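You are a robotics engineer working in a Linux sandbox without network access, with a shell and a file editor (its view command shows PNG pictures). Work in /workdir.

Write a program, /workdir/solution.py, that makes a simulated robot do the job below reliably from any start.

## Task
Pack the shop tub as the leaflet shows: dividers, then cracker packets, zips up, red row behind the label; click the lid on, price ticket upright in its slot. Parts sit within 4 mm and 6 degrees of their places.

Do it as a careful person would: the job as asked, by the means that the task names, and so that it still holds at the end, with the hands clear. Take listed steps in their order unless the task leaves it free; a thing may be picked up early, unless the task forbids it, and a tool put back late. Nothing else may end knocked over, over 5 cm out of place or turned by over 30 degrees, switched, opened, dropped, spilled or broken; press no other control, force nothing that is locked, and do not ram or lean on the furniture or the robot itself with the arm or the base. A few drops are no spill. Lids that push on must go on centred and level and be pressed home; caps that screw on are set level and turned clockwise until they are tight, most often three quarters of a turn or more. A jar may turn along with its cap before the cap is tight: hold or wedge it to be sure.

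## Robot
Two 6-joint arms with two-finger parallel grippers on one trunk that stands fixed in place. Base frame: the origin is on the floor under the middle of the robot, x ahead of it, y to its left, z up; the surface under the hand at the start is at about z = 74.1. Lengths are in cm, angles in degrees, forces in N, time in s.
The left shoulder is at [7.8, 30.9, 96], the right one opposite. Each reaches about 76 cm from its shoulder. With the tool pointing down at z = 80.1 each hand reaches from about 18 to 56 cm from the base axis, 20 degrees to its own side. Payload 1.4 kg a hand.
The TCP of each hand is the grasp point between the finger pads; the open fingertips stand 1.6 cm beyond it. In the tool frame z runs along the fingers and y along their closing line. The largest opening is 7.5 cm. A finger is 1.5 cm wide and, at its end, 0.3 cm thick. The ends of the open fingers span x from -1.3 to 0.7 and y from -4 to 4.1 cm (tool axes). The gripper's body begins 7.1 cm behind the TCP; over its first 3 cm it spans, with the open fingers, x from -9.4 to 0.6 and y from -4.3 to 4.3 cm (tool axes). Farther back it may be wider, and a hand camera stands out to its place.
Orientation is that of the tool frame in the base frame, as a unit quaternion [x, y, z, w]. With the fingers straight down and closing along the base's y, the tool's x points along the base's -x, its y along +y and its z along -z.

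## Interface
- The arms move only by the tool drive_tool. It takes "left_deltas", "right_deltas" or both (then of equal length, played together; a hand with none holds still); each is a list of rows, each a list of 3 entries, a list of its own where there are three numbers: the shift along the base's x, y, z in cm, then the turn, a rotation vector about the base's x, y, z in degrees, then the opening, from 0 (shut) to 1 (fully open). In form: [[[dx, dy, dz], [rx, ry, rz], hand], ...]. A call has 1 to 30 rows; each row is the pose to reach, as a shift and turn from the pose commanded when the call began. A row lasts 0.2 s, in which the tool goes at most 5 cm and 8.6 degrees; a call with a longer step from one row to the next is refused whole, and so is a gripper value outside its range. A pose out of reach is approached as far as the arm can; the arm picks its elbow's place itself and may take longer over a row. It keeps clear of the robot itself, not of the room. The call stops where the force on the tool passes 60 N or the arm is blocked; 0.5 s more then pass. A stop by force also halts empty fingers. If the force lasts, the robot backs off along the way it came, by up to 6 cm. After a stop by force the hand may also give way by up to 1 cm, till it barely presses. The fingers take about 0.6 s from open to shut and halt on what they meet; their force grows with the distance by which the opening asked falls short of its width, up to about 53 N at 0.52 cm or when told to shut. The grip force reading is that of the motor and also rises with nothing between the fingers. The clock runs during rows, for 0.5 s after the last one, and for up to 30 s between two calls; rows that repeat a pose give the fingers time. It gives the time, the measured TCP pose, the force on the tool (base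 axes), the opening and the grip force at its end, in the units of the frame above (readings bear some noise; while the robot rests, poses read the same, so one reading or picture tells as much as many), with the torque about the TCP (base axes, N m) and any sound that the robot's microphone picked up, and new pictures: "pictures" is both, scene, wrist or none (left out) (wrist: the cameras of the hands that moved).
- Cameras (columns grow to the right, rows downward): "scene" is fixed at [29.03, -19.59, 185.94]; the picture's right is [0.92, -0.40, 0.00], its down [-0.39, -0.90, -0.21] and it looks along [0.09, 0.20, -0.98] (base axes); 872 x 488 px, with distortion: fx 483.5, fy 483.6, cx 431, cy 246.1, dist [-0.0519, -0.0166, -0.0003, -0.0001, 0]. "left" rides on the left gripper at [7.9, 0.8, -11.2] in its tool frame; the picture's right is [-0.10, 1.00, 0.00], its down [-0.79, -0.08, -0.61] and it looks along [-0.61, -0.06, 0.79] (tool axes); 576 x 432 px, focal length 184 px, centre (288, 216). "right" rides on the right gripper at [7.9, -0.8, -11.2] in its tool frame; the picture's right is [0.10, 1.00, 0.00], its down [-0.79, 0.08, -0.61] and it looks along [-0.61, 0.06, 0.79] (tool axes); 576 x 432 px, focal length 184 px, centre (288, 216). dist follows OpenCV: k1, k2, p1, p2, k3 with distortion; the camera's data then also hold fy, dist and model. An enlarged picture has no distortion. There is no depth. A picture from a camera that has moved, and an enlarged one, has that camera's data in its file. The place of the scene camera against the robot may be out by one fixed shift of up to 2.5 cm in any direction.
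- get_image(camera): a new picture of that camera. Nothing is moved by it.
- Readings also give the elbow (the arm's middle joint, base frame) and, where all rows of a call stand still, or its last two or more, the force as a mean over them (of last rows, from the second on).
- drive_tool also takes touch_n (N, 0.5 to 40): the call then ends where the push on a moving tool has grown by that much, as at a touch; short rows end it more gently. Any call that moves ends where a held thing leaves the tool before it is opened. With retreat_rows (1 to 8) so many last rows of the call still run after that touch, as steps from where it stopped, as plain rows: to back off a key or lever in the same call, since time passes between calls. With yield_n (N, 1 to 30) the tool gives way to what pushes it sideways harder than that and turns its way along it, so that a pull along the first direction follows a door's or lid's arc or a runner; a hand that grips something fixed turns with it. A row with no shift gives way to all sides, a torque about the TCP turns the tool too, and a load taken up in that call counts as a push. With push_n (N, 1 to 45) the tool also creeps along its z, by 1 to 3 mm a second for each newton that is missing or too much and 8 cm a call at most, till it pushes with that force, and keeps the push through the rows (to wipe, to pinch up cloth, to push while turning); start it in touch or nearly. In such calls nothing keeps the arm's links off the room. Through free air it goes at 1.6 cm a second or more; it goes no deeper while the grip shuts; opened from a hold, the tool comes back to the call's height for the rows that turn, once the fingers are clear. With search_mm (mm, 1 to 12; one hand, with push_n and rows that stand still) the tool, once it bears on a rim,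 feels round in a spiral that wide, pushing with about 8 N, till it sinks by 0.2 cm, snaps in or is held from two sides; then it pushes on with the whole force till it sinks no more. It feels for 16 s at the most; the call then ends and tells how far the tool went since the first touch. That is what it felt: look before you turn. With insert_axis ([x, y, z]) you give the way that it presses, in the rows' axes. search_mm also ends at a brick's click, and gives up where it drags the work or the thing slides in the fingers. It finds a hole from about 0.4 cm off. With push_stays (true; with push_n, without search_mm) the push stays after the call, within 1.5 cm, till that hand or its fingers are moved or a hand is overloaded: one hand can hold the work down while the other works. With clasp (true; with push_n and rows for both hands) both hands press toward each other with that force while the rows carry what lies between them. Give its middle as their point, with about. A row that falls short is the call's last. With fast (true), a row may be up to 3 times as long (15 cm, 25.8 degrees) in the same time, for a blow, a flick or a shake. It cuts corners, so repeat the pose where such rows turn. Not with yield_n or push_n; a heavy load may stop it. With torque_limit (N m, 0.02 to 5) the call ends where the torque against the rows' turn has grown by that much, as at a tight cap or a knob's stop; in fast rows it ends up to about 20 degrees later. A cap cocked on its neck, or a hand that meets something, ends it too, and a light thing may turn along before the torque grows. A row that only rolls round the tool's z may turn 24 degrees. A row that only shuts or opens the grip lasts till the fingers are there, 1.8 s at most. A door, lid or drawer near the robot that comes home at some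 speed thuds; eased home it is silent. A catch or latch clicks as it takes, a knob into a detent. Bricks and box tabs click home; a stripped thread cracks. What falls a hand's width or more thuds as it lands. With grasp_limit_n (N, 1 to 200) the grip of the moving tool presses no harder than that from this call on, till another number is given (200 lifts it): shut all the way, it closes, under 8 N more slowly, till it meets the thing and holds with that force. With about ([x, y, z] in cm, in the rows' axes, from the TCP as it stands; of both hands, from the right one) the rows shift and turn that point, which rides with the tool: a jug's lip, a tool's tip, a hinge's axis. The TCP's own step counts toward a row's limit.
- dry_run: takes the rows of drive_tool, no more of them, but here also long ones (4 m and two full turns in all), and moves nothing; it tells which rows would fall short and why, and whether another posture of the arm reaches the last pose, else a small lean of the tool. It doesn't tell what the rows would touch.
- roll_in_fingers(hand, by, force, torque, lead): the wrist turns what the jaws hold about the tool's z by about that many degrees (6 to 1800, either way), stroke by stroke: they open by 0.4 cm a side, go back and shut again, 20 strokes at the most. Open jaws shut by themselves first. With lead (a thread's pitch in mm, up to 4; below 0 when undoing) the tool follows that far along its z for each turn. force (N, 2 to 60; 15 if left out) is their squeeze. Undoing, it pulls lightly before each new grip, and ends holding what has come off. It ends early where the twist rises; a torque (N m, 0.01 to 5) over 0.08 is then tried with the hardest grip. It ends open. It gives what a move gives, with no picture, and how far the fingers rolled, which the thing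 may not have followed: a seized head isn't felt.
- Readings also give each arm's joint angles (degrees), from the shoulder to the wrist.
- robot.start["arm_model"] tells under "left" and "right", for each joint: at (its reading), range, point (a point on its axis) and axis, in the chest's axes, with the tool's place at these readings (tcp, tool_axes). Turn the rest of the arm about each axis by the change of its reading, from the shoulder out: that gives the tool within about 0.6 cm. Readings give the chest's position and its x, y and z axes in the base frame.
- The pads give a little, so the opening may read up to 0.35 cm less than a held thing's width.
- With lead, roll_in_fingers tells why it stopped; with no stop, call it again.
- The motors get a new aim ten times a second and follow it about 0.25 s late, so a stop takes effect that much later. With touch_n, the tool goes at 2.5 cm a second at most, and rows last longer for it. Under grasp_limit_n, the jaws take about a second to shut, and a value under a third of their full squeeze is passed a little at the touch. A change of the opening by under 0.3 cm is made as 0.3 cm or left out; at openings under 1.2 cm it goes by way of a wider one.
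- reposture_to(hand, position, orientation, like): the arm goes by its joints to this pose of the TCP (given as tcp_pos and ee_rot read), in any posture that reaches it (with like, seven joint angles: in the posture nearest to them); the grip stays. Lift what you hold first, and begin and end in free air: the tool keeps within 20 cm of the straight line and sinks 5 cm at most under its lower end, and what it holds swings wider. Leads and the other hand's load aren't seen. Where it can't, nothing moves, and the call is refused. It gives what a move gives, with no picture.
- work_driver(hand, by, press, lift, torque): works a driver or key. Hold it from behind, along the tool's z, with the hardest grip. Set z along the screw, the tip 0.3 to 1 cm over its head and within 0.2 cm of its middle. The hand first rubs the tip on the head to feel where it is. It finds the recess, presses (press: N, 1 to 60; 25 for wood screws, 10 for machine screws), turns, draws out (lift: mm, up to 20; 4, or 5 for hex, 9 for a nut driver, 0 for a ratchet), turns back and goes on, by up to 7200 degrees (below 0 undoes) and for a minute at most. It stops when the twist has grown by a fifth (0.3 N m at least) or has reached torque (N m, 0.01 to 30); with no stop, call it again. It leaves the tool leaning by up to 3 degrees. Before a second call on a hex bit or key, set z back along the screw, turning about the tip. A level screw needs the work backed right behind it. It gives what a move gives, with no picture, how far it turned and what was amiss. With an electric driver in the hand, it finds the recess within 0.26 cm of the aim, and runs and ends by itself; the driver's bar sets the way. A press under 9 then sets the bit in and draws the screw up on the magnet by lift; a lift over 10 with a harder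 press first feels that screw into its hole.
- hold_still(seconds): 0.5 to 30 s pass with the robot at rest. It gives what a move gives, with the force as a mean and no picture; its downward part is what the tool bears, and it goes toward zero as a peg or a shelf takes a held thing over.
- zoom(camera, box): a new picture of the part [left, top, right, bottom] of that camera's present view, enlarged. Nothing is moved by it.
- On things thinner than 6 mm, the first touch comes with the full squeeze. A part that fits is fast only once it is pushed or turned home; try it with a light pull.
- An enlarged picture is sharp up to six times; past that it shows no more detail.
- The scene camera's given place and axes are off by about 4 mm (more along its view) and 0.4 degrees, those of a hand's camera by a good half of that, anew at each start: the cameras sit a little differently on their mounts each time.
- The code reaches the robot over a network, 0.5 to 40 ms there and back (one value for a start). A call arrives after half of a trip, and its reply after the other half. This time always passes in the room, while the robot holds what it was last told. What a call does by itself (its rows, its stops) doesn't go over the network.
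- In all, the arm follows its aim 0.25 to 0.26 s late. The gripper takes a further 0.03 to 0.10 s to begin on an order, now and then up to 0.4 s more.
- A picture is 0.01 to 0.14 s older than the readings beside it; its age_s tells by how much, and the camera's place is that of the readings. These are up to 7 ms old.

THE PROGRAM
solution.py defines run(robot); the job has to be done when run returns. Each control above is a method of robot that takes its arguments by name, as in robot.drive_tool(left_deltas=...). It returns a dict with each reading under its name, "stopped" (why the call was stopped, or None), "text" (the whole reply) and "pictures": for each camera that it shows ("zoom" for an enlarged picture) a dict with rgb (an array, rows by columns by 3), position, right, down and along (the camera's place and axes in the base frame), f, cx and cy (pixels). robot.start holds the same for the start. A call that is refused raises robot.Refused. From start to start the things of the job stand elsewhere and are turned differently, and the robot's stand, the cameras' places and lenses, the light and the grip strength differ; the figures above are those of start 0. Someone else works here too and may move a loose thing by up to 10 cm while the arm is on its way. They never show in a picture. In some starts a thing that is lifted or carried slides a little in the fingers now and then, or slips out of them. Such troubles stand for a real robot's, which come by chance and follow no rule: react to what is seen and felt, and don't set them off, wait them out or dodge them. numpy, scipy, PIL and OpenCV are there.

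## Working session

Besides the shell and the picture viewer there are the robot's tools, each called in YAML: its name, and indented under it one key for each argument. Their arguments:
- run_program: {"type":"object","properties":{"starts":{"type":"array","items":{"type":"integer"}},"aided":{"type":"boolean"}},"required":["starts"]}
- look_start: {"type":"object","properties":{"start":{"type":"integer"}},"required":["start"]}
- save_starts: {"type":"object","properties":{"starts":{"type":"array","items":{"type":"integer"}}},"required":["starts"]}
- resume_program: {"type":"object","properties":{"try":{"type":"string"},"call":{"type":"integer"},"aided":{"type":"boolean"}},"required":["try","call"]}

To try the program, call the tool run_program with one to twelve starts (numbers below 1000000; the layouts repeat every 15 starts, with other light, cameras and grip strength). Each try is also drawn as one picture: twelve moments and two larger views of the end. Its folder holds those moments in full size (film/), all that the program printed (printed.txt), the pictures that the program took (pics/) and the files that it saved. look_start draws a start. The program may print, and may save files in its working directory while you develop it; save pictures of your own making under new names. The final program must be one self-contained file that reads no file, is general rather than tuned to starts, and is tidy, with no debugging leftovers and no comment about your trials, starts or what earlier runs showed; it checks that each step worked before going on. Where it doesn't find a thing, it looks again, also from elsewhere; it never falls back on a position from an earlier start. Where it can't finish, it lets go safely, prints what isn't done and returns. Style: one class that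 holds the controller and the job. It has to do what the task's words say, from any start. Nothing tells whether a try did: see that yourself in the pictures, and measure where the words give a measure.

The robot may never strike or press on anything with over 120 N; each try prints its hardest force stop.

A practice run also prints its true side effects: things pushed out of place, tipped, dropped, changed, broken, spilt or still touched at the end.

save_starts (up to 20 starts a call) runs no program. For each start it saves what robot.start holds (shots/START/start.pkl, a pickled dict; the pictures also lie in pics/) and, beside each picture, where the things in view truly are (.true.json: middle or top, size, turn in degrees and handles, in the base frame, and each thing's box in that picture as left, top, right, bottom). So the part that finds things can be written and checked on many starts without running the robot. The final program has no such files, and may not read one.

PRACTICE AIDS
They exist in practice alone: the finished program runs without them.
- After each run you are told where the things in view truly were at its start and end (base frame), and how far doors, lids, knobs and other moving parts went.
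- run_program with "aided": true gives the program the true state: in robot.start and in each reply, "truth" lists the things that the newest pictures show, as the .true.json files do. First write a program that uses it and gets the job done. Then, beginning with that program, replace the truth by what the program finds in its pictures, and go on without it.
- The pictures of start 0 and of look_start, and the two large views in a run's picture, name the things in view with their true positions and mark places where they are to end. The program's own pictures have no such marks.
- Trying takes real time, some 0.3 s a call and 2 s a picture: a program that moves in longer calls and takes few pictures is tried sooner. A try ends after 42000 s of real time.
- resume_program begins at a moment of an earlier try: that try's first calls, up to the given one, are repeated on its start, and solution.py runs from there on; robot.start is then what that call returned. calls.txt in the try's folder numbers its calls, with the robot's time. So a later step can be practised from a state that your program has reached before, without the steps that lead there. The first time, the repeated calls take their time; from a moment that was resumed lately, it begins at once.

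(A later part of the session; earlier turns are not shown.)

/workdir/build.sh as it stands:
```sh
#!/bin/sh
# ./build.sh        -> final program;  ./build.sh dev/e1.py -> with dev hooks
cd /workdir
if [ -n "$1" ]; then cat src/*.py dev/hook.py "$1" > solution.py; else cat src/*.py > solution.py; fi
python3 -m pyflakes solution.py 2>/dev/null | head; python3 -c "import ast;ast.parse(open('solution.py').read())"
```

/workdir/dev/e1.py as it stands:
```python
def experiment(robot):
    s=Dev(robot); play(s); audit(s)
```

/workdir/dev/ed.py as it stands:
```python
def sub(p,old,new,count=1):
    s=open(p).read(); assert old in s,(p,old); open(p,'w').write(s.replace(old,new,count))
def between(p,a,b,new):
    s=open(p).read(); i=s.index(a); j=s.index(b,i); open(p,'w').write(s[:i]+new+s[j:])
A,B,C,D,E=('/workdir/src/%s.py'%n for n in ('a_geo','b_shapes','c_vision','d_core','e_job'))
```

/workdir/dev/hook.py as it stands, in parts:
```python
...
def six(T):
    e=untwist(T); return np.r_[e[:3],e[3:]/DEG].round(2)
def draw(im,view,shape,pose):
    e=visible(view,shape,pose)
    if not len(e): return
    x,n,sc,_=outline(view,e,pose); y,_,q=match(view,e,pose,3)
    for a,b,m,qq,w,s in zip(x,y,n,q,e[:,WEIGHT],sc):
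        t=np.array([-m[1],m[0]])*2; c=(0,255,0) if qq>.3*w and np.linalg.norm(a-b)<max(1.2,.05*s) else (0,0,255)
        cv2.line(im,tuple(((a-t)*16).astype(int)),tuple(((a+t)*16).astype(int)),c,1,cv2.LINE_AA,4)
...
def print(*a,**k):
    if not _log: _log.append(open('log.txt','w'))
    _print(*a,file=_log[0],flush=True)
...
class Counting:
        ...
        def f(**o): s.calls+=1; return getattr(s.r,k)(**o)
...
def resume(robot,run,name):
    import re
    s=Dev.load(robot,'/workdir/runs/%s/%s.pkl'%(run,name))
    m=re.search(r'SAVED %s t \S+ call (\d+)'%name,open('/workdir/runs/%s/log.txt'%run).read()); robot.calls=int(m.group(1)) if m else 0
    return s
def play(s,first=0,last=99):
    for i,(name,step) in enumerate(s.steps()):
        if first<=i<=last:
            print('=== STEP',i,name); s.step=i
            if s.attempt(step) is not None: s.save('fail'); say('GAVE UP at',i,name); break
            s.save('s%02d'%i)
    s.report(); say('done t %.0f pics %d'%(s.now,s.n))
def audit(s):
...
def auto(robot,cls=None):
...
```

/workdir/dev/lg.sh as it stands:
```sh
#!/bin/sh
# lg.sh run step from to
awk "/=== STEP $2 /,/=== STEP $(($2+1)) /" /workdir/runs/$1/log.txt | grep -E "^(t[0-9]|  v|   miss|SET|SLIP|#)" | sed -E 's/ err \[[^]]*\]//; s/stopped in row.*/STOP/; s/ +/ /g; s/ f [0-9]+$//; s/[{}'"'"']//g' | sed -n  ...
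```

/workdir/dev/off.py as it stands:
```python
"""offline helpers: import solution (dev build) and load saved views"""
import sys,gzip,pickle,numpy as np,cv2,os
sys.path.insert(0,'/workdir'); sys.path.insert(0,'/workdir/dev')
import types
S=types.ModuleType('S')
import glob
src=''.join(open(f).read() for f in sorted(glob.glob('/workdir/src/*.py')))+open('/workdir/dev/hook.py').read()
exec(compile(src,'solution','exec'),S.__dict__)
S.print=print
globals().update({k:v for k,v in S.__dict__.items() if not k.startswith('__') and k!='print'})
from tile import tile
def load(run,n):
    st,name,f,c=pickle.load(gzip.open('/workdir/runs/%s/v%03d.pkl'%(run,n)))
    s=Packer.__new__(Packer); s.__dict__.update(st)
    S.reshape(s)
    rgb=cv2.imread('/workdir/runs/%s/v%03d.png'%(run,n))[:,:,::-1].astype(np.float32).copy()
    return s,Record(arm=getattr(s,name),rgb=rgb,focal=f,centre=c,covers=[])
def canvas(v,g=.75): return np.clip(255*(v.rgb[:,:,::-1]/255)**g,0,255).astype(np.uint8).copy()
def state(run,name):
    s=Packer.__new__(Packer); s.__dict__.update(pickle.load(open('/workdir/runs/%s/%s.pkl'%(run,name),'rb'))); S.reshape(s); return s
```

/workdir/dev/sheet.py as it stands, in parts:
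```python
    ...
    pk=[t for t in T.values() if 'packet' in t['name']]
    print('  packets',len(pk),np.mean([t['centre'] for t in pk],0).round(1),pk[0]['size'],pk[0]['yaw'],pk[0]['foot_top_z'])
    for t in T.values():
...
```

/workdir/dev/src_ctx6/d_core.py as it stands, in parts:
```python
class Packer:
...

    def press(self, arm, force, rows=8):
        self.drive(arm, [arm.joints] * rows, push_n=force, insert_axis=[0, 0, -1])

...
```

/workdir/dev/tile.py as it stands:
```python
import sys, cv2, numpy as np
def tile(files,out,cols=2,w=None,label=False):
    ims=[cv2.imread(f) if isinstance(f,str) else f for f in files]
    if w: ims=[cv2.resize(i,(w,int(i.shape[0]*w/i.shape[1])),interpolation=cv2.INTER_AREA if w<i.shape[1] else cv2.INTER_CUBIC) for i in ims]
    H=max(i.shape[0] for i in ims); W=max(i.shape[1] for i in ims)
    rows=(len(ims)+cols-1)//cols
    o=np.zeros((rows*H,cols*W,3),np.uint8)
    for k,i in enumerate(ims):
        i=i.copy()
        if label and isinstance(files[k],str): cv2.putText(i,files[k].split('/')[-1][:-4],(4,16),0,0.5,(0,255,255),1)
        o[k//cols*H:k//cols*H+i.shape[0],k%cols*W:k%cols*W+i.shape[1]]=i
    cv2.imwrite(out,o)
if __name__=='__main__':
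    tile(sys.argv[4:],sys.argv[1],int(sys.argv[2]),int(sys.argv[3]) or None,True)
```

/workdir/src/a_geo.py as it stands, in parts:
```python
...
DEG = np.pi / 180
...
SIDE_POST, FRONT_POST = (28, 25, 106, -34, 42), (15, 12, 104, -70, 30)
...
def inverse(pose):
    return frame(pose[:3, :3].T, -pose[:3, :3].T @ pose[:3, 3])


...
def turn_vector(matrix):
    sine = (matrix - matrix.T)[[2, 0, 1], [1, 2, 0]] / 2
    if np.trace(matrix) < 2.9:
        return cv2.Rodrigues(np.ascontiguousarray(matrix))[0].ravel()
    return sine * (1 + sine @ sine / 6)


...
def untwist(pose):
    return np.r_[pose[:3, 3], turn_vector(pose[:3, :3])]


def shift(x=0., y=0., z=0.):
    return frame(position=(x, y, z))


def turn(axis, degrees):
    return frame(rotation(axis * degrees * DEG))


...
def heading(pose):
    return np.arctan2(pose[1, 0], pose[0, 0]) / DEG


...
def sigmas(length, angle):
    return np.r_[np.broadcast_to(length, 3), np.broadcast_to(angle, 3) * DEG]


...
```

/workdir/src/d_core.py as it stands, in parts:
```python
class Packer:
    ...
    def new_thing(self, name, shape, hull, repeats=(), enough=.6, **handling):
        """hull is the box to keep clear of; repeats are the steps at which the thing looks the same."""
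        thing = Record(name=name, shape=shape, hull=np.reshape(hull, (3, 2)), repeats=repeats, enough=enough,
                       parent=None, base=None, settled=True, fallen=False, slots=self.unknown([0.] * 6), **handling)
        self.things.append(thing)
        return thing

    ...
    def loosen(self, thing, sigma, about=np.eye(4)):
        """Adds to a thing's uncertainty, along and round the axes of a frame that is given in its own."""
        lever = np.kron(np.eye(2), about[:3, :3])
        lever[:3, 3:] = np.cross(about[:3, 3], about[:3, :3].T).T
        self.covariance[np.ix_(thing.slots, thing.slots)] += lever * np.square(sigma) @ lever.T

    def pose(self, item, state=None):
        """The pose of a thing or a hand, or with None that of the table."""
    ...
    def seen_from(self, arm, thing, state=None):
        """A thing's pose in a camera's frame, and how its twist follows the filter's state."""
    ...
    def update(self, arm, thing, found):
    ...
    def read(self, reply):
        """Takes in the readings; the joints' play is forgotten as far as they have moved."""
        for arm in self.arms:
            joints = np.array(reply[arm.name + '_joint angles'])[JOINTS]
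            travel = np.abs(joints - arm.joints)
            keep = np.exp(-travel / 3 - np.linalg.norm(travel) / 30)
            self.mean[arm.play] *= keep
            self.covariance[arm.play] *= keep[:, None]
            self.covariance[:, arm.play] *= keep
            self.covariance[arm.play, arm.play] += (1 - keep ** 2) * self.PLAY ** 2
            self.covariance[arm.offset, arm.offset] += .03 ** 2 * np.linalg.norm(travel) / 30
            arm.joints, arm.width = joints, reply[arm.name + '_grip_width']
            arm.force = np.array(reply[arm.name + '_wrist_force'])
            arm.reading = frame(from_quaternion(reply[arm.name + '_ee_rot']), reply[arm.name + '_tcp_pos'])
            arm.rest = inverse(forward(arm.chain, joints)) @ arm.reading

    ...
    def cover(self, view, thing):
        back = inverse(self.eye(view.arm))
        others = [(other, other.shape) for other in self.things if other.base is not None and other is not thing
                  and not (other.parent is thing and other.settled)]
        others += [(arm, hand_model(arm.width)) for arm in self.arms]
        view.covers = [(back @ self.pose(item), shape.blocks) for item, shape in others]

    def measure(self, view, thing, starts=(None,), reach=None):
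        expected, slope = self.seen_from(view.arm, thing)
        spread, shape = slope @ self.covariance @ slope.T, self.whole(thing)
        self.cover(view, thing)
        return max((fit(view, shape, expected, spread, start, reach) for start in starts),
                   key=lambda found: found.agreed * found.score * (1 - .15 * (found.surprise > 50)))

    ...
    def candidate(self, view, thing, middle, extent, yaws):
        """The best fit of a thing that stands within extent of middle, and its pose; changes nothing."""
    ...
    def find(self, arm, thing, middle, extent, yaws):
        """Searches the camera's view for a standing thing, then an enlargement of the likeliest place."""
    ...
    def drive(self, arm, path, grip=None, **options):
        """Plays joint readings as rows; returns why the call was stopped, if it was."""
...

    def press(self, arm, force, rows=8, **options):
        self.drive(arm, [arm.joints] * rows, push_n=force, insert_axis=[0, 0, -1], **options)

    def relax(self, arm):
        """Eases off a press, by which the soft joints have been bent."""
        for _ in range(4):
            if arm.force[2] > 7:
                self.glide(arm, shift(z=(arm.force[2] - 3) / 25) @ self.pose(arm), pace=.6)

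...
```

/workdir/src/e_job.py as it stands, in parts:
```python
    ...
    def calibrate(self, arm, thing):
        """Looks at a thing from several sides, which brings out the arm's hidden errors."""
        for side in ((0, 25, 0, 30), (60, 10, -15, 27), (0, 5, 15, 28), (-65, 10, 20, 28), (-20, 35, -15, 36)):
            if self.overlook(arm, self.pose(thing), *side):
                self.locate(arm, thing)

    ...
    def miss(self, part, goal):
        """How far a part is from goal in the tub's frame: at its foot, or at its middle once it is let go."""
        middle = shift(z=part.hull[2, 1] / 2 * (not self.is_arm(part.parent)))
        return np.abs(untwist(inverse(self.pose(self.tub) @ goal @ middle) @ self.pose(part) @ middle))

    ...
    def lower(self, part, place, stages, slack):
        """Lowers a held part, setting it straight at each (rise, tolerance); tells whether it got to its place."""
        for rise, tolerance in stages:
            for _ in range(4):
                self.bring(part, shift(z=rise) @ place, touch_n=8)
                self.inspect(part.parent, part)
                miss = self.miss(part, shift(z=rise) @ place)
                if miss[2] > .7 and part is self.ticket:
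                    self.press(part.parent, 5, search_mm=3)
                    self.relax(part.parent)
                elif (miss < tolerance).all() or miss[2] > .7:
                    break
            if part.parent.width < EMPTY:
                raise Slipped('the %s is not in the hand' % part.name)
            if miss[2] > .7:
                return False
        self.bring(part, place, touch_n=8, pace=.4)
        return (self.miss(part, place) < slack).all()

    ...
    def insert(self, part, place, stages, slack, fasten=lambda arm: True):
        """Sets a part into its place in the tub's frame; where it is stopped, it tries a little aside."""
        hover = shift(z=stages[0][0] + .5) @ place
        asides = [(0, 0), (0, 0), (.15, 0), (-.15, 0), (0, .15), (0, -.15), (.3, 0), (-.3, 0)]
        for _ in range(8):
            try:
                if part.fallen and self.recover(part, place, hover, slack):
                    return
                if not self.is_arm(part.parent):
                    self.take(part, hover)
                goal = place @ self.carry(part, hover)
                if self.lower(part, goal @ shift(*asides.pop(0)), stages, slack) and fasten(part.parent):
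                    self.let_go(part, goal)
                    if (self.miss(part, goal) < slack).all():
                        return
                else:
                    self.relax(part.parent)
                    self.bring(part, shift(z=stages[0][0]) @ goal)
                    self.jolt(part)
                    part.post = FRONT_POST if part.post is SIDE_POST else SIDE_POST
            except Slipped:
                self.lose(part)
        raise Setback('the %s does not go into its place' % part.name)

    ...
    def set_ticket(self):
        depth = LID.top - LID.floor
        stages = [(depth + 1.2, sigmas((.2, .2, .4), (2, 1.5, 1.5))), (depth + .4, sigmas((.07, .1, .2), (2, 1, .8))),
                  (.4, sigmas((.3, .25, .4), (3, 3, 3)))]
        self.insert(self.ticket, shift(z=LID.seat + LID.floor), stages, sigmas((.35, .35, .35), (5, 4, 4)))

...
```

```bash
cd /workdir && grep -E "^(t[0-9]|   miss|#T)" runs/050_start60/log.txt | sed -E 's/ +/ /g; s/ own.*//' | sed -n 7,48p | cut -c1-230; python3 - <<'E'
import sys; sys.path.insert(0,'/workdir/dev')
from off import *
s,v=load('049_start55',5); im=canvas(v); e,_=s.seen_from(v.arm,s.tray); s.cover(v,s.tray); draw(im,v,s.tray.shape,e); cv2.imwrite('/tmp/p.png',im)
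E
python3 dev/tile.py /tmp/a.png 2 760 /tmp/p.png runs/049_start60/o005.jpg
```

```text
t966.8 l [36.12 -0.61 91.83] err [ 0.04 0.07 0.02 -0.02 0.11 -0.15] w 0.09 F [-0.5 0.4 0.3] {'touch_n': 8} snap
 miss [-0.1 0.08 0.15 0.13 0.01 -0.22]
t968.6 l [36.06 -0.75 91.07] err [-0.03 -0.11 0.05 -0.09 0.05 -0.21] w 0.09 F [ 0.4 -0.3 0.4] {'touch_n': 8} snap
 miss [-0.11 0.07 0.06 0.12 0.04 -0.19]
t970.1 l [36.12 -0.67 90.98] err [ 0.02 -0.02 -0.05 -0.04 0.16 0.13] w 0.09 F [-0.3 -0.9 0.1] {'touch_n': 8} snap
 miss [-0.02 0.03 -0.07 0.18 -0.01 0.09]
t972.1 l [35.98 -0.62 90.68] err [-0.11 0.02 0.82 0.08 0.1 0.1 ] w 0.09 F [-0.8 1.4 0. ] {'touch_n': 8} stopped in row 1 (left hand): the force on the tool changed by as much as w snap
 miss [ 0.03 0.11 0.86 0.03 -0.03 0.08]
#TEXT the left tool went since the first touch: [-0.09, 0.01, 0.0]
t990.3 l [35.75 -0.67 90.6 ] err [-0.25 -0.05 -0.06 -0.35 -1.36 -0.46] w 0.09 F [ 1.8 -0.8 7.1] {'push_n': 5, 'search_mm': 3} snap
t991.0 l [35.8 -0.63 90.59] err [ 0.04 0.03 -0.16 0.08 0.1 0.15] w 0.09 F [0.1 0.6 0.2] snap
t992.1 l [35.99 -0.61 90.57] err [-0.1 0.04 0.71 0.39 -0.78 0.13] w 0.09 F [-0.1 0.1 0.6] {'touch_n': 8} stopped in row 1 (left hand): the force on the tool changed by as much as w snap
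 miss [ 0.05 0.08 0.77 -0.79 -0.36 0.05]
#TEXT the left tool went since the first touch: [-0.05, -0.01, 0.01]
t1010.3 l [35.92 -0.62 90.56] err [-0.04 0.02 -0.04 -0.32 -0.11 -0.89] w 0.09 F [-1.4 0.2 3.6] {'push_n': 5, 'search_mm': 3} snap
t1011.2 l [35.91 -0.63 90.59] err [-0.18 0.03 0.72 -0.03 -0.85 0.13] w 0.09 F [ 1.1 -1.2 2. ] {'touch_n': 8} stopped in row 1 (left hand): the force on the tool changed by as much as w snap
 miss [ 0.15 0.1 0.78 -0.87 -0.62 0.14]
#TEXT the left tool went since the first touch: [-0.06, 0.01, -0.01]
t1029.2 l [35.89 -0.57 90.5 ] err [-0.05 0.06 -0.08 -0.09 -0.67 -0.72] w 0.09 F [-0.3 -0.7 7.8] {'push_n': 5, 'search_mm': 3} snap
t1030.0 l [35.83 -0.59 90.51] err [-0.05 -0.03 -0.16 0.41 0.29 0.38] w 0.09 F [0.1 1.3 1.4] snap
t1031.0 l [35.82 -0.56 90.54] err [-0.27 0.18 0.69 0.65 -1.2 0.01] w 0.09 F [ 2. -0.8 3.5] {'touch_n': 8} stopped in row 1 (left hand): the force on the tool changed by as much as w snap
 miss [ 0.27 0.13 0.77 -1.27 -0.96 0.17]
#TEXT the left tool went since the first touch: [-0.08, 0.04, 0.01]
t1049.2 l [35.74 -0.51 90.49] err [-0.11 0.02 -0.06 -0.17 -0.68 -0.23] w 0.09 F [-1.1 1.2 4.8] {'push_n': 5, 'search_mm': 3} snap
t1050.0 l [35.83 -0.54 91.5 ] err [-0.26 0.18 -0.28 0.65 0.98 0.08] w 0.09 F [ 0.9 -1.2 0. ] snap
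t1053.5 r [ 15.1 -12.09 104.01] err [ 0.06 -0.02 0.04 0.2 -0.07 -0.05] w 1.33 F [-0.1 0.3 -0.1] snap
t1055.3 l [35.94 -0.76 92.41] err [-0.15 -0.02 0.09 0. 0.21 0.09] w 0.09 F [ 0.4 -0.2 0.6] snap
t1056.6 l [36.06 -0.82 91.78] err [-0.03 -0.01 -0.06 -0.28 0.15 -0.03] w 0.09 F [ 0.4 -0.9 0.3] {'touch_n': 8} snap
 miss [-0.08 0.08 -0.02 -0.02 0.26 -0.09]
t1058.6 l [36.16 -0.74 91.05] err [ 0.03 -0.02 0.01 0.14 -0.11 -0.07] w 0.09 F [ 0.8 -0.6 0.1] {'touch_n': 8} snap
 miss [ 0.02 -0.03 -0. -0.09 -0.22 -0.01]
t1060.5 l [36.15 -0.69 89.91] err [0. 0.04 0.05 0.15 0. 0.06] w 0.09 F [ 0.4 -0.2 0.9] {'touch_n': 8} snap
 miss [ 0.06 -0.02 0.06 -0.01 -0.12 0.03]
t1062.4 l [36.13 -0.69 89.49] err [ 0. 0.02 0.03 0.12 -0.01 0.03] w 0.09 F [-0.2 -1.3 4.6] {'touch_n': 8} snap
 miss [ 0.01 -0.02 0.03 -0.04 -0.07 0.03]
t1063.5 l [36.21 -0.62 89.43] err [ 0.08 0.07 -0.06 -0.33 0.18 0.05] w 1.18 F [-0.1 0. 0.9] snap
t1065.3 l [36.21 -0.71 97.26] err [-0.04 -0.04 -0.14 -0. -0.18 -0.14] w 1.18 F [ 0.3 -0.4 -0.4] snap
 miss [0.03 0.01 0.05 0.29 0.29 0.05]
```

View /tmp/a.png

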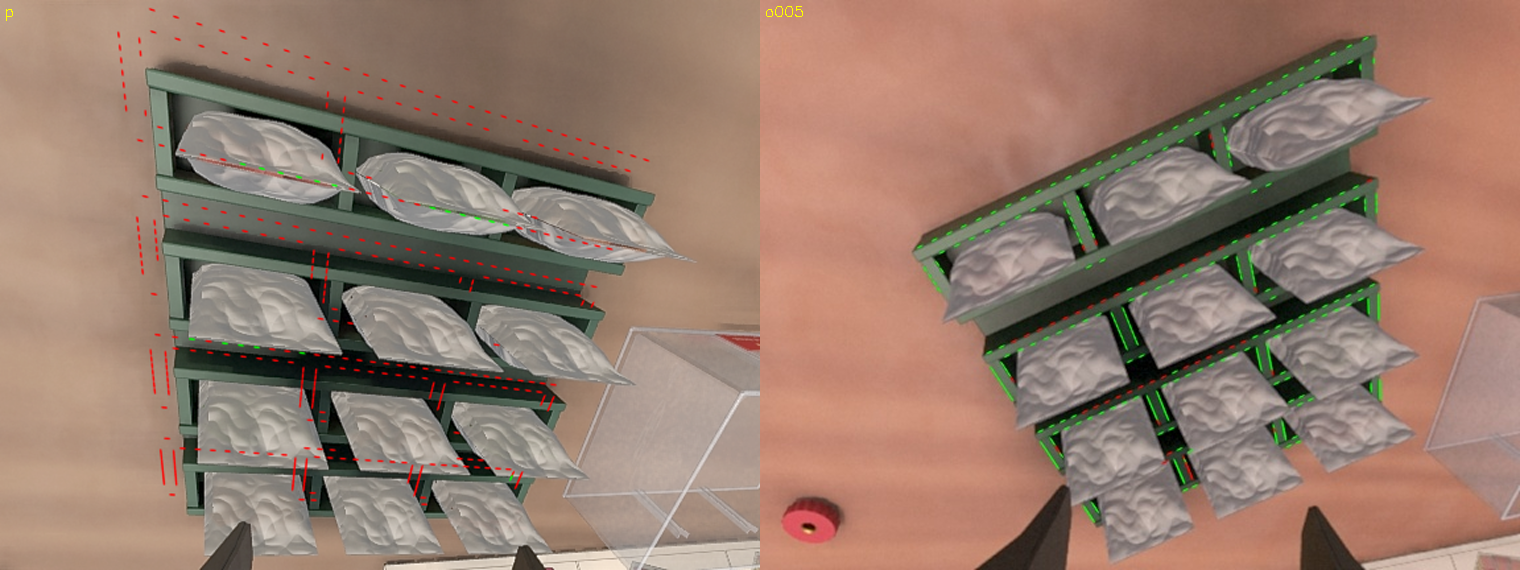

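```bash
cd /workdir && cat > dev/t2.py <<'E'
from off import *
import json
for run,n,name in (('049_start55',5,'tray'),('049_start60',5,'tray'),('049_start55',20,'rack'),('049_start55',3,'tray'),('049_start55',27,'tub')):
    s,v=load(run,n); t=getattr(s,name); a=v.arm; P=s.pose(t)
    e,sl=s.seen_from(a,t); f,p=s.candidate(v,t,P[:2,3],(3,3),heading(P)+np.arange(-4,5,4))
    print(run,n,'sc %.2f'%f.score,six(inverse(e)@f.pose),a.joints,s.mean[a.offset],np.sqrt(np.diag(s.covariance))[a.offset])
    for ks in ([0],[1],[2],[3],[4],[5],[3,4],[3,4,5]):
        s,v=load(run,n); t=getattr(s,name); a=v.arm
        for k in ks: s.covariance[a.play[k],a.play[k]]+=9
        C=sl@s.covariance@sl.T+np.linalg.inv(f.information)+np.diag(sigmas(.02,.06)**2); d=untwist(inverse(e)@f.pose); s.update(a,t,f)
        print('   ',ks,'chi %.1f'%(d@np.linalg.solve(C,d)),s.mean[a.play][ks],end='')
    print()
E
cd dev; python3 t2.py
```

```text
049_start55 5 sc 0.77 [-0.91  1.14 -0.05  0.03 -0.01  1.04] [-5.5 53.9 35.6 81.1 73.4 -8.9] [ 0.07  0.27 -0.06  4.92  1.41  1.  ] [1.   0.75 0.89 1.05 0.42 0.91]
    [0] chi 19.3 [-1.15]    [1] chi 34.3 [-0.48]    [2] chi 33.7 [0.7]    [3] chi 21.3 [1.6]    [4] chi 29.1 [1.07]    [5] chi 35.6 [0.32]    [3, 4] chi 16.3 [1.48 0.92]    [3, 4, 5] chi 13.4 [1.5  1.08 0.61]
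049_start60 5 sc 0.69 [-0.01  0.8   0.17  0.15  0.02  0.45] [-4.5 56.6 33.7 82.8 73.2 -6.5] [ 0.02 -0.06 -0.    3.54  1.34 -1.16] [1.   0.75 0.89 1.01 0.43 0.94]
    [0] chi 5.5 [-0.45]    [1] chi 8.2 [0.01]    [2] chi 6.4 [0.61]    [3] chi 4.9 [0.72]    [4] chi 6.5 [0.5]    [5] chi 8.0 [0.15]    [3, 4] chi 3.6 [0.68 0.45]    [3, 4, 5] chi 3.1 [0.68 0.52 0.27]
049_start55 20 sc 0.88 [ 0.46 -0.44  0.13  0.18 -0.04 -0.6 ] [  5.7  47.7  46.6  83.  102.9  11. ] [ 0.03  0.53 -0.61 -4.05  3.57  0.  ] [1.   0.64 0.81 0.88 0.49 1.05]
    [0] chi 6.2 [-0.61]    [1] chi 9.6 [0.4]    [2] chi 11.7 [-0.08]    [3] chi 8.8 [-0.6]    [4] chi 9.1 [0.58]    [5] chi 11.6 [0.12]    [3, 4] chi 6.3 [-0.59  0.57]    [3, 4, 5] chi 5.7 [-0.59  0.63  0.26]
049_start55 3 sc 0.82 [ 0.46 -0.17  0.28  0.46 -0.3  -0.13] [ 5.6 12.3 98.2 40.  90.   1.7] [ 0.01  0.37  0.34  4.13  1.06 -0.51] [1.   0.95 0.95 1.32 1.03 3.31]
    [0] chi 3.0 [0.11]    [1] chi 2.1 [0.43]    [2] chi 3.1 [0.03]    [3] chi 3.1 [-0.05]    [4] chi 2.9 [-0.34]    [5] chi 3.1 [-0.05]    [3, 4] chi 2.9 [-0.05 -0.34]    [3, 4, 5] chi 2.9 [-0.05 -0.34 -0.01]
049_start55 27 sc 0.91 [ 0.48 -0.82  0.26  0.06 -0.18 -0.52] [25.9 59.3 38.1 69.3 96.  28.8] [-0.01  0.4   0.23 -4.64  3.44 -1.2 ] [0.98 0.37 0.58 0.64 0.22 0.39]
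    [0] chi 9.0 [-0.78]    [1] chi 14.7 [0.37]    [2] chi 17.3 [0.14]    [3] chi 16.8 [-0.28]    [4] chi 16.0 [0.42]    [5] chi 17.4 [0.11]    [3, 4] chi 15.5 [-0.25  0.4 ]    [3, 4, 5] chi 15.2 [-0.21  0.45  0.21]
```

```bash
cd /workdir && cat > dev/t3.py <<'E'
from off import *
import json,re
out={}
for st in range(53,65):
    run='049_start%d'%st; L=st%15; T={}
    for f in glob.glob('/workdir/shots/%d/pics/*.true.json'%(30+L)):
        for t in json.load(open(f))['things']: T[t['name']]=t
    txt=open('/workdir/runs/%s/log.txt'%run).read(); k=1+float(re.findall(r'scale (\S+)',txt)[-1]); rows=[]
    for n,name in re.findall(r'v(\d+) \w (?:track|JOLT|cand .*?\]) (tray|rack) ',txt[:txt.find('=== STEP 9')]):
        n=int(n); s,v=load(run,n); t=getattr(s,name); a=v.arm
        if s.pose(t)[0,3]<0: continue
        s2,_=load(run,n+1); s.loosen(t,sigmas(.5,2)); e,_=s.seen_from(a,t)
        f=s.measure(v,t,[e@shift(x,y) for x in(0,-.8,.8) for y in(0,-.9,.9)],reach=9)
        tt=T['bag rack' if name=='tray' else 'divider stand']; W0=shift(*tt['centre'][:2],tt['foot_top_z'][0])@turn(W,tt['yaw'])@shift(0,1.25*k*(name=='rack'))
        p=f.pose.copy(); p[:3,3]*=k; H=W0@inverse(p)@inverse(a.mount)
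        rows.append(dict(arm=a.name,n=n,j=a.joints,reading=a.reading,cam=p,info=f.information,W=W0,mount=a.mount,chain=a.chain,rest=a.rest,sc=f.score))
        if st in(55,60): print(st,n,a.name[0],'%.2f'%f.score,a.joints.round(),H[:3,3]-a.reading[:3,3],turn_vector(H[:3,:3]@a.reading[:3,:3].T)/DEG)
    out[st]=rows
pickle.dump(out,open('/workdir/dev/kin049.pkl','wb'))
E
cd dev; time python3 t3.py
```

```text
Traceback (most recent call last):
  File "/workdir/dev/t3.py", line 14, in <module>
    tt=T['bag rack' if name=='tray' else 'divider stand']; W0=shift(*tt['centre'][:2],tt['foot_top_z'][0])@turn(W,tt['yaw'])@shift(0,1.25*k*(name=='rack'))
       ~^^^^^^^^^^^^^^^^^^^^^^^^^^^^^^^^^^^^^^^^^^^^^^^^^
KeyError: 'bag rack'

real	0m0.853s
user	0m1.004s
sys	0m0.045s
```

```bash
cd /workdir && python3 - <<'E'
s=open('dev/t3.py').read()
s=s.replace("T[t['name']]=t","T[t['name'],*t['centre']]=t")
s=s.replace("""tt=T['bag rack' if name=='tray' else 'divider stand']; W0=shift(*tt['centre'][:2],tt['foot_top_z'][0])@turn(W,tt['yaw'])@shift(0,1.25*k*(name=='rack'))""",
"""Q=[q for q in T.values() if q['name'].endswith('packet' if name=='tray' else 'divider')]; z=[q for q in T.values() if q['name']=='shop tub'][0]['foot_top_z'][0]
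        if len(Q) not in(12,5): continue
        W0=shift(*np.mean([q['centre'][:2] for q in Q],0),z)@turn(W,Q[0]['yaw'])""")
open('dev/t3.py','w').write(s)
E
cd dev; time python3 t3.py
```

```text
55 3 r 0.77 [ 6. 12. 98. 40. 90.  2.] [ 0.13 -0.13 -1.28] [-1.26  5.31 -1.03]
55 4 r 0.89 [ 13.  18.  96.  42.  90. -52.] [ 0.09 -0.33 -1.11] [-2.15  5.06 -1.11]
55 5 r 0.50 [-6. 54. 36. 81. 73. -9.] [-1.26 -0.53 -0.72] [-0.48  5.87 -1.73]
55 6 r 0.66 [ -5.  13. 103.  37.  85.  58.] [ 0.1  -0.01 -1.52] [-0.42  5.53 -1.28]
55 7 r 0.93 [ 32.  10.  98.  51. 123.  38.] [ 0.55 -1.34 -0.99] [-3.5   3.72 -0.89]
55 8 r 0.80 [ 8.  6. 98. 46. 93.  8.] [ 0.13 -0.22 -1.31] [-1.53  5.24 -1.  ]
55 10 r 0.84 [ 7. 28. 68. 65. 96. 26.] [-0.11 -0.25 -0.98] [-1.6   4.98 -0.81]
55 12 r 0.96 [ -4. -12. 119.  36.  76. -19.] [ 0.25  0.33 -1.63] [-0.31  5.58 -1.23]
60 3 r 0.82 [ 6. 15. 97. 40. 90.  2.] [-0.32 -0.17 -0.72] [-2.07  3.45  1.2 ]
60 4 r 0.77 [ 14.  21.  96.  42.  90. -50.] [-0.1  -0.7  -0.52] [-2.56  3.38  0.94]
60 5 r 0.54 [-4. 57. 34. 83. 73. -6.] [-1.09 -0.33 -0.44] [-1.09  3.48  1.  ]
60 6 r 0.64 [ -4.  14. 104.  36.  86.  60.] [-0.16  0.23 -0.9 ] [-1.72  3.47  0.91]
60 7 r 0.83 [ 32.  12.  98.  50. 123.  39.] [ 0.08 -0.96 -0.52] [-3.53  2.78  1.08]
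60 8 r 0.76 [ -0.  10.  96.  48.  78. -24.] [-0.23 -0.08 -0.75] [-1.76  3.84  1.01]
60 10 r 0.76 [ 6. 27. 73. 61. 88. -1.] [-0.37 -0.39 -0.45] [-1.73  3.26  1.11]
60 12 r 0.90 [-16.   6. 102.  51.  58. -57.] [-0.11  0.35 -0.81] [-0.83  3.65  1.07]
60 14 r 0.80 [  3.  31.  70.  64.  77. -47.] [-0.26 -0.38 -0.41] [-1.72  3.54  1.21]
60 16 r 0.86 [  7.  -1. 111.  37.  90.   5.] [-0.19 -0.32 -0.93] [-2.34  3.55  0.89]
60 86 r 0.63 [ -7.  32.  83.  52. 101.  56.] [-0.21  0.52 -0.25] [-1.11  3.92  1.58]
60 98 r 0.63 [  4.  35.  79.  56. 102.  67.] [-0.28  0.19 -0.34] [-1.83  3.48  1.64]
real	2m13.583s
user	2m15.071s
sys	0m0.946s
```

```bash
cd /workdir && cat > dev/t4.py <<'E'
from off import *
D=pickle.load(open('/workdir/dev/kin049.pkl','rb'))
for st,rows in D.items():
    for r in rows:
        if r['n']==5: print(st,r['j'].round(),six(r['rest']),six(rows[0]['rest']))
E
cd dev; python3 t4.py; cd ..; for s in 55 60 59; do grep -B1 -E "v005|v027" runs/049_start$s/log.txt | cut -c1-140; done
```

```text
53 [-15.  53.  41.  83.  73.  -6.] [-0.02 -0.01 -0.   -0.04 -0.05  0.06] [-0.02  0.06 -0.   -0.15 -0.    0.02]
54 [-20.  41.  58.  74.  74. -14.] [ 0.02 -0.03  0.02  0.06 -0.01  0.07] [ 0.06  0.03  0.03 -0.09  0.06 -0.09]
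55 [-6. 54. 36. 81. 73. -9.] [-0.03 -0.04 -0.   -0.05  0.04  0.12] [-0.04  0.01 -0.03  0.01  0.   -0.03]
56 [-2. 50. 46. 74. 73. -6.] [-0.04 -0.02 -0.07 -0.03 -0.22 -0.03] [-0.08  0.   -0.06  0.03 -0.14  0.03]
57 [ 7. 42. 52. 70. 73. -2.] [ 0.   -0.03 -0.04 -0.01 -0.02  0.06] [ 0.03 -0.04 -0.04  0.09 -0.07  0.04]
58 [11. 56. 29. 82. 72. -9.] [ 0.02  0.02  0.03 -0.    0.08 -0.05] [ 0.01 -0.02  0.   -0.05 -0.02 -0.04]
59 [-24.  48.  47.  75.  74.  -8.] [-0.01  0.01  0.06 -0.06  0.02  0.03] [-0.01  0.01 -0.01 -0.07 -0.   -0.04]
60 [-4. 57. 34. 83. 73. -6.] [-0.02  0.01  0.01 -0.07  0.03 -0.  ] [-0.   -0.04 -0.    0.05  0.03  0.03]
61 [ -4.  48.  46.  76.  76. -10.] [-0.04  0.02 -0.06  0.05 -0.1   0.11] [-0.02  0.04  0.01 -0.04  0.06  0.08]
62 [-15.  39.  59.  73.  74. -12.] [ 0.01  0.02 -0.    0.06 -0.02  0.06] [ 0.   -0.06 -0.01 -0.   -0.09  0.06]
63 [ 4. 43. 53. 74. 74. -8.] [-0.   -0.02  0.01 -0.06  0.07  0.02] [-0.06 -0.03 -0.02 -0.05 -0.09  0.04]
t22.7 r [ 51.61 -31.31  93.07] err [ 0.35 -0.04 -0.09 -0.43 -1.35  0.2 ] w 7.5 F [ 2.2 -0.3 -0.4]   
  v005 r JOLT tray ok sc 0.50 n 123 sur 9.3 d [-0.89  1.14  0.    0.19  0.    1.02] f 390
--
t93.5 l [54.57  7.55 87.8 ] err [-0.2  -0.09  0.02  0.15  0.06  0.02] w 2.6 F [-1.8  1.4 -1.1]   
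  v027 l track tub ok sc 0.95 n 202 sur 16.8 d [ 0.49 -0.82  0.25 -0.04 -0.23 -0.52] f 414
t24.2 r [ 52.01 -30.77  93.03] err [ 0.12 -0.09 -0.18 -0.19 -0.49  0.5 ] w 7.5 F [ 0.7  0.1 -0.1]   
  v005 r JOLT tray ok sc 0.54 n 126 sur 2.6 d [-0.01  0.81  0.2   0.2  -0.05  0.47] f 358
--
t104.5 l [ 53.35  33.57 103.8 ] err [-0.08 -0.08  0.13 -0.43 -0.23 -0.07] w 7.5 F [-1.9  0.1 -0.5]   
  v027 l cand 2.5s [ 76.09  33.79  73.56 -70.63] lid ok sc 1.00 n 116 sur 1.9 d [0. 0. 0. 0. 0. 0.] f 276
t21.5 r [ 49.26 -44.62  94.41] err [ 0.07 -0.03  0.01 -0.14 -0.24  0.17] w 7.48 F [-0.2 -0.2 -0.8]   
  v005 r track tray ok sc 0.89 n 301 sur 0.5 d [ 0.11  0.02 -0.02 -0.13 -0.08 -0.2 ] f 474
--
t92.7 l [ 53.34  33.48 103.79] err [ 0.01 -0.07  0.1  -0.13 -0.41  0.08] w 7.48 F [-2.2  0.7 -0.8]   
  v027 l cand 3.7s [  65.99   21.15   73.77 -104.1 ] lid ok sc 0.99 n 115 sur 0.8 d [0. 0. 0. 0. 0. 0.] f 276
```

```bash
cd /workdir && cat > dev/aud2.py <<'E'
import re,sys,glob,numpy as np
np.set_printoptions(precision=2,suppress=True,linewidth=200)
R=[]
for d in sorted(glob.glob('/workdir/runs/%s_*'%sys.argv[1])):
    txt=open(d+'/log.txt').read()
    if 'STEP 21' not in txt: continue
    for c in ('red','orange','green','white'):
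        A=[np.array(v.split(),float) for v in re.findall(r'audit %s cracker packet \[(.*?)\]'%c,txt)]
        M=[np.array(re.findall(r'miss \[(.*?)\]',b)[-2].split(),float) for b in txt.split('=== STEP ')[1:] if b.split('\n')[0].endswith(c+' packet')]
        R+=M
        if max(np.linalg.norm(a[:2]) for a in A)>.28: print(d[-2:],c,*[a[:2] for a in A],'|',*[m[[0,1,2,3,4]] for m in M])
R=np.array(R); print(R.mean(0),R.std(0))
E
python3 dev/aud2.py 049; sh dev/lg.sh 049_start56 16
```

```text
54 green [0. 0.] [0.05 0.29] [0.05 0.  ] | [ 0.07 -0.12  0.03 -0.35 -0.09] [ 0.11  0.    0.25  0.03 -0.04] [ 0.06 -0.08  0.11 -0.54 -0.26]
56 green [ 0.05 -0.01] [-0.02 -0.12] [0.02 0.31] | [ 0.04 -0.03  0.05 -0.43  0.03] [-0.09 -0.09  0.07 -0.11  0.08] [-0.23  0.12  0.08  0.34  0.17]
56 white [0.12 0.3 ] [-0.02 -0.13] [ 0.05 -0.02] | [-0.06 -0.02  0.08  0.1  -0.07] [-0.01  0.03  0.11  0.26  0.14] [-0.2   0.18  0.23  0.39  0.21]
58 green [ 0.31 -0.12] [-0.01 -0.02] [ 0.21 -0.12] | [-0.07  0.    0.04  0.01  0.08] [-0.03 -0.03  0.01 -0.16 -0.02] [-0.02 -0.04  0.03 -0.14  0.15]
59 white [0.28 0.11] [0.03 0.11] [0.1  0.21] | [ 0.05  0.06  0.1  -0.06  0.15] [0.03 0.09 0.06 0.11 0.06] [ 0.08  0.03  0.1   0.24 -0.15]
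62 red [-0.1   0.11] [-0.3  -0.19] [-0.1   0.11] | [ 0.08  0.03  0.16  0.11 -0.22] [ 0.1  -0.12  0.06 -0.1  -0.1 ] [ 0.04 -0.04  0.09 -0.1  -0.16]
63 white [0.22 0.22] [0.07 0.02] [0.29 0.12] | [-0.   -0.01  0.04 -0.01  0.22] [ 0.01  0.01  0.13 -0.04 -0.35] [-0.11  0.07  0.16  0.38  0.21]
64 white [ 0.11 -0.17] [ 0.14 -0.08] [ 0.17 -0.28] | [-0.09  0.02  0.04  0.07 -0.05] [ 0.09  0.23  0.05  0.2  -0.1 ] [-0.01  0.08 -0.06  0.21 -0.06]
[-0.01  0.02  0.1   0.02 -0.01  0.02] [0.08 0.08 0.05 0.2  0.18 0.16]
t620.4 r [ 50.71 -18.52 88.73] w 2.37 F [ 0.6 0.6 -0.7] 
 v196 r track tray ok sc 0.89 n 328 sur 0.6 d [-0.1 -0.06 -0.07 -0.08 0.06 0.01]
t621.9 r [ 50.79 -18.68 86.92] w 2.37 F [-1.2 0. 0.4] 
t623.6 r [ 50.77 -18.73 83.95] w 2.37 F [-1.9 0.2 0.4] touch_n: 12 
t625.7 r [ 50.79 -18.74 83.91] w 0.07 F [ 0.6 -0.3 1.2] grasp_limit_n: 12 
t627.2 r [ 50.72 -18.82 90.78] w 0.07 F [ 0.2 0.4 -0.8] 
t629.8 r [42.25 -6.44 94.58] w 0.07 F [0.7 0.2 0.2] 
 v197 l track tub ok sc 0.94 n 177 sur 0.0 d [-0. 0. -0. -0. 0. 0.]
 v197 l track white packet ok sc 0.74 n 46 sur 0.5 d [-0.19 -0.05 -0.14 -0.13 0.24 -0.02]
t631.6 r [42. -6.9 94.04] w 0.07 F [ 0.8 0.4 -0.4] touch_n: 8 
 v198 l track tub ok sc 0.91 n 168 sur 0.0 d [-0. 0. -0. -0. 0. 0.]
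 v198 l JOLT white packet ok sc 0.88 n 54 sur 0.2 d [-0. -0.01 0.23 -0.05 -0.15 -0.08]
 v199 r track tub ok sc 0.95 n 123 sur 0.7 d [ 0.13 0.01 -0.05 -0.05 -0.09 -0. ]
 v199 r track white packet ok sc 0.59 n 29 sur 0.0 d [ 0.01 0.01 -0.01 0.08 -0.06 -0.04]
 miss [ 0.1 -0.09 0.22 0.22 -0. -0.19] own [-0.05 -0.01 0.09 -0.04 -0.13 -0.15]
t635.4 r [42.22 -6.86 89.92] w 0.07 F [0.2 0.4 0.8] touch_n: 8 
 v200 l track tub ok sc 0.91 n 167 sur 0.0 d [0. 0. 0. 0. 0. 0.]
 v201 r track tub ok sc 0.88 n 98 sur 0.6 d [-0.01 -0.08 -0.07 -0.13 -0.02 -0.04]
 miss [ 0.22 0.19 0.26 0.08 -0.27 0.21] own [-0.05 -0.01 0.09 -0.05 -0.13 -0.15]
t637.2 r [42.07 -6.67 89.51] w 0.07 F [1.6 1. 0.2] touch_n: 8 
 v202 l track tub ok sc 0.90 n 167 sur 0.0 d [-0. 0. -0. -0. 0. 0.]
 v203 r track tub ok sc 0.98 n 106 sur 4.8 d [-0.18 -0.08 0.1 -0.02 0.17 0.11]
 miss [ 0.13 0.08 -0.3 0.23 -0.14 -0.27] own [-0.05 -0.01 0.08 -0.05 -0.13 -0.15]
t638.5 r [42.13 -6.71 89.84] w 0.07 F [-0.3 -0.3 -1.2] touch_n: 8 
 v204 l track tub ok sc 0.91 n 168 sur 0.0 d [ 0. 0. 0. -0. 0. 0.]
 v205 r track tub ok sc 0.88 n 102 sur 0.8 d [ 0.04 0. -0.07 -0.01 -0.06 0.02]
 miss [-0.04 0.04 0.16 0.01 0.18 0.08] own [-0.05 -0.01 0.08 -0.05 -0.13 -0.15]
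t642.1 r [41.94 -6.69 84.51] w 0.07 F [ 0.5 0.1 -0.4] touch_n: 8 
 v206 l track tub ok sc 0.87 n 163 sur 0.0 d [ 0. -0. -0. -0. 0. 0.]
 v207 r track tub ok sc 1.00 n 88 sur 0.4 d [-0.02 -0.02 -0.05 -0.06 0.05 -0.02]
 miss [-0. -0.13 0.03 -0.13 0.16 0.05] own [-0.05 -0.01 0.08 -0.05 -0.12 -0.15]
t643.9 r [42.03 -6.61 83.81] w 0.07 F [0.2 1.4 6.5] touch_n: 8 
 miss [-0.06 -0.02 0.08 0.1 -0.07 -0.13] own [-0.05 -0.01 0.08 -0.05 -0.12 -0.15]
t645.1 r [42.03 -6.6 83.82] w 0.94 F [-0.1 0.2 0. ] 
t646.8 r [42.04 -6.55 91.39] w 0.94 F [ 0.4 -1.2 -0.6] 
 v208 l track tub ok sc 0.88 n 172 sur 0.0 d [-0. -0. -0. -0. 0. 0.]
 v209 r track tub ok sc 0.90 n 108 sur 0.6 d [-0.02 -0.08 -0.07 -0.08 -0.02 0.15]
 miss [0. 0. 0. 0. 0. 0.] own [0. 0. 0. 0. 0. 0.]
```

```bash
cd /workdir && python3 - <<'E'
import sys; sys.path.insert(0,'dev')
from ed import *
sub(E,"""                if miss[2] > .7 and part is self.ticket:
                    self.press(part.parent, 5, search_mm=3)
                    self.relax(part.parent)
                elif (miss""","""                if (miss""")
sub(D,"""    def press(self, arm, force, rows=8, **options):
        self.drive(arm, [arm.joints] * rows, push_n=force, insert_axis=[0, 0, -1], **options)""","""    def press(self, arm, force, rows=8):
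        self.drive(arm, [arm.joints] * rows, push_n=force, insert_axis=[0, 0, -1])""")
sub(E,"""        asides = [(0, 0), (0, 0), (.15, 0), (-.15, 0), (0, .15), (0, -.15), (.3, 0), (-.3, 0)]
""","")
sub(E,"""                if self.lower(part, goal @ shift(*asides.pop(0)), stages, slack) and fasten(part.parent):""",
"""                aside = turn(W, 137.5 * part.stops)[:3, 0] * np.sqrt(part.stops / 3) * stages[1][1][:3]
                if self.lower(part, goal @ shift(*aside), stages, slack) and fasten(part.parent):""")
sub(E,"""                    part.post = FRONT_POST if part.post is SIDE_POST else SIDE_POST
""","""                    part.stops, part.post = part.stops + 1, FRONT_POST if part.post == SIDE_POST else SIDE_POST
""")
sub(D,"settled=True, fallen=False, slots","settled=True, fallen=False, stops=0,\n                       slots")
sub(E,"(depth + .4, sigmas((.07, .1, .2), (2, 1, .8)))","(depth + .3, sigmas((.08, .06, .15), (2, 1, .8)))")
sub(E,"(0, 5, 15, 28)","(0, 15, 15, 28)")
sub(D,"""            self.covariance[arm.play, arm.play] += (1 - keep ** 2) * self.PLAY ** 2
""","""            stretched = np.clip((55 - joints[2]) / 20, 0, 1) * abs(self.mean[arm.offset[3]])
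            self.covariance[arm.play, arm.play] += (1 - keep ** 2) * (1 + stretched ** 2) * self.PLAY ** 2
""")
sub(D,'''the joints' play is forgotten as far as they have moved."""''','''the joints' play, wider in a stretched arm, is forgotten as they move."""''')
E
cat > dev/e3.py <<'E'
def experiment(robot):
    s=auto(robot); first=int(s.resumed[1:])+1
    for k in range(N):
        audit(s); play(s,first+k,first+k)
    audit(s)
N=2
E
./build.sh dev/e3.py; grep -h "SAVED s19" runs/049_start{56,58,63,62}/log.txt;  sh dev/lg.sh 049_start56 20 | tail -n 24 | cut -c1-110
```

```text
SAVED s19 t 706.4 call 498
SAVED s19 t 735.2 call 512
SAVED s19 t 747.2 call 500
SAVED s19 t 769.4 call 484
t736.6 l [37.63 -0.65 88.55] w 1.44 F [ 0.3 0.5 -0.8] touch_n: 8 
 v236 r track tub ok sc 0.90 n 126 sur 0.3 d [-0.01 0.01 -0.02 -0.04 0.02 -0.01]
 v236 r track lid ok sc 1.00 n 98 sur 0.2 d [ 0.01 0.01 0.02 -0.04 0.02 -0. ]
 v237 l track tub FAIL sc 0.00 n 0 sur 0.0 d [0. 0. 0. 0. 0. 0.]
 v237 l track lid ok sc 0.86 n 82 sur 1.0 d [ 0.07 -0. 0.03 0.06 0.12 -0.01]
 miss [ 0.02 0.05 0.06 0.04 0.21 -0.27] own [ 0.19 -0.01 0.02 -0.39 0.66 0.26]
t739.1 l [37.74 -0.78 87.04] w 1.44 F [ 0.3 1. -0.3] touch_n: 8 
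 v238 r track tub ok sc 0.87 n 118 sur 0.1 d [-0.01 0. -0. -0.02 0. 0.01]
 v238 r track lid ok sc 1.00 n 97 sur 0.3 d [-0.01 0.02 -0. -0. -0.06 0.02]
 v239 l track tub FAIL sc 0.00 n 0 sur 0.0 d [0. 0. 0. 0. 0. 0.]
 v239 l JOLT lid ok sc 1.00 n 93 sur 0.0 d [ 0.08 0. 0.01 -0.05 0.19 -0.03]
 miss [ 0.03 -0.06 0.16 -0.18 0.04 -0.02] own [ 0.27 -0.01 0.03 -0.46 0.82 0.24]
t741.6 l [37.73 -0.97 85.98] w 1.44 F [ 1.1 -0.4 0.7] touch_n: 8 
 miss [-0.16 -0.06 0. -0.08 0.31 0.04] own [ 0.27 -0.01 0.03 -0.46 0.82 0.24]
t744.5 l [37.68 -0.89 85.69] w 1.44 F [-0.8 -0.2 12.5] push_n: 15 snap
t745.3 l [37.68 -0.92 85.81] w 1.44 F [-0.1 -0.8 8.4] snap
t746.0 l [37.73 -0.87 85.83] w 1.44 F [-1.4 -0.7 3.3] snap
t747.1 l [37.76 -0.8 85.69] w 3.04 F [-0.4 0.8 0.7] snap
t748.8 l [37.9 -1.01 93.42] w 3.04 F [ 0.4 -0.1 -0.7] snap
 v240 r track tub ok sc 0.72 n 57 sur 0.1 d [ 0. 0.17 -0. -0. -0. 0.1 ]
 v240 r track lid ok sc 1.00 n 116 sur 1.3 d [-0.08 0.07 -0.19 -0.53 0.01 -0.02]
 v241 l track tub FAIL sc 0.00 n 0 sur 0.0 d [0. 0. 0. 0. 0. 0.]
 v241 l track lid ok sc 1.00 n 89 sur 1.4 d [-0.23 -0. 0.04 -0. 0.37 -0.1 ]
 miss [-0.1 0.08 -0.17 -0.48 0.1 -0.06] own [-0.1 0.08 -0.17 -0.48 0.1 -0.06]
```

resume_program:
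  try: "049_start56"
  call: 498
  aided: true

```text
start 56: the program ran to its end; ended at 753 s after 46 calls; force stops 0; side effects: none; picture: runs/051_start56/film.png
truly, at the start (base frame, cm): shop tub middle [54.2, 1.6, 77.8], turned -74.0 degrees; red cracker packet middle [50.9, -23.7, 77.8], turned -105.0 degrees; red cracker packet middle [61.6, -19.6, 77.8], turned -105.0 degrees; red cracker packet middle [44.8, -28.9, 77.8], turned -105.0 degrees; orange cracker packet middle [48.1, -16.1, 77.8], turned -105.0 degrees; orange cracker packet middle [58.3, -32.4, 77.8], turned -105.0 degrees; orange cracker packet middle [55.4, -24.9, 77.8], turned -105.0 degrees; green cracker packet middle [57.1, -18.5, 77.8], turned -105.0 degrees; green cracker packet middle [46.4, -22.5, 77.8], turned -105.0 degrees; green cracker packet middle [53.8, -31.3, 77.8], turned -105.0 degrees; white cracker packet middle [60.0, -26.0, 77.8], turned -105.0 degrees; white cracker packet middle [52.6, -17.3, 77.8], turned -105.0 degrees; white cracker packet middle [49.3, -30.1, 77.8], turned -105.0 degrees; short divider middle [36.8, 26.3, 76.3], turned -71.0 degrees; short divider middle [39.1, 27.0, 76.3], turned -71.0 degrees; long divider middle [41.4, 27.8, 76.3], turned -71.0 degrees
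truly, at the end (base frame, cm): shop tub middle [38.4, -0.1, 77.8], turned -89.0 degrees; red cracker packet middle [34.3, -0.3, 77.6], turned -88.0 degrees; red cracker packet middle [34.1, 5.6, 77.6], turned -89.0 degrees; red cracker packet middle [34.4, -6.1, 77.6], turned -88.0 degrees; orange cracker packet middle [37.2, -6.1, 77.6], turned -88.0 degrees; green cracker packet middle [39.8, -6.0, 77.6], turned -89.0 degrees; white cracker packet middle [42.7, -6.0, 77.6], turned -89.0 degrees; short divider middle [38.5, -3.1, 76.1], turned 2.0 degrees; short divider middle [38.3, 2.8, 76.1], turned 1.0 degrees; long divider middle [41.2, -0.1, 76.1], turned -89.0 degrees; long divider middle [38.5, -0.1, 76.1], turned -89.0 degrees; long divider middle [35.7, -0.2, 76.1], turned -89.0 degrees; price ticket middle [34.6, 25.5, 76.0], turned -71.0 degrees; shop tub lid middle [38.4, -0.1, 83.2], turned 91.0 degrees; bag rack middle [51.6, -24.3, 74.8], turned -105.0 degrees; divider stand middle [40.3, 27.5, 74.0], turned -71.0 degrees
resume (np.float64(0.1599999999999966), '049_start56', 's18')
AUDIT pac12 0.21 y1 t0; div3 0.14 y1 t0;
done t 707 pics 231
AUDIT pac12 0.21 y1 t0; div3 0.14 y1 t0;
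done t 753 pics 247
AUDIT pac12 0.21 y1 t0; div5 0.16 y1 t0; tic1 28.70 y18 t0; lid1 0.19 y0 t0;
real 63 s
```

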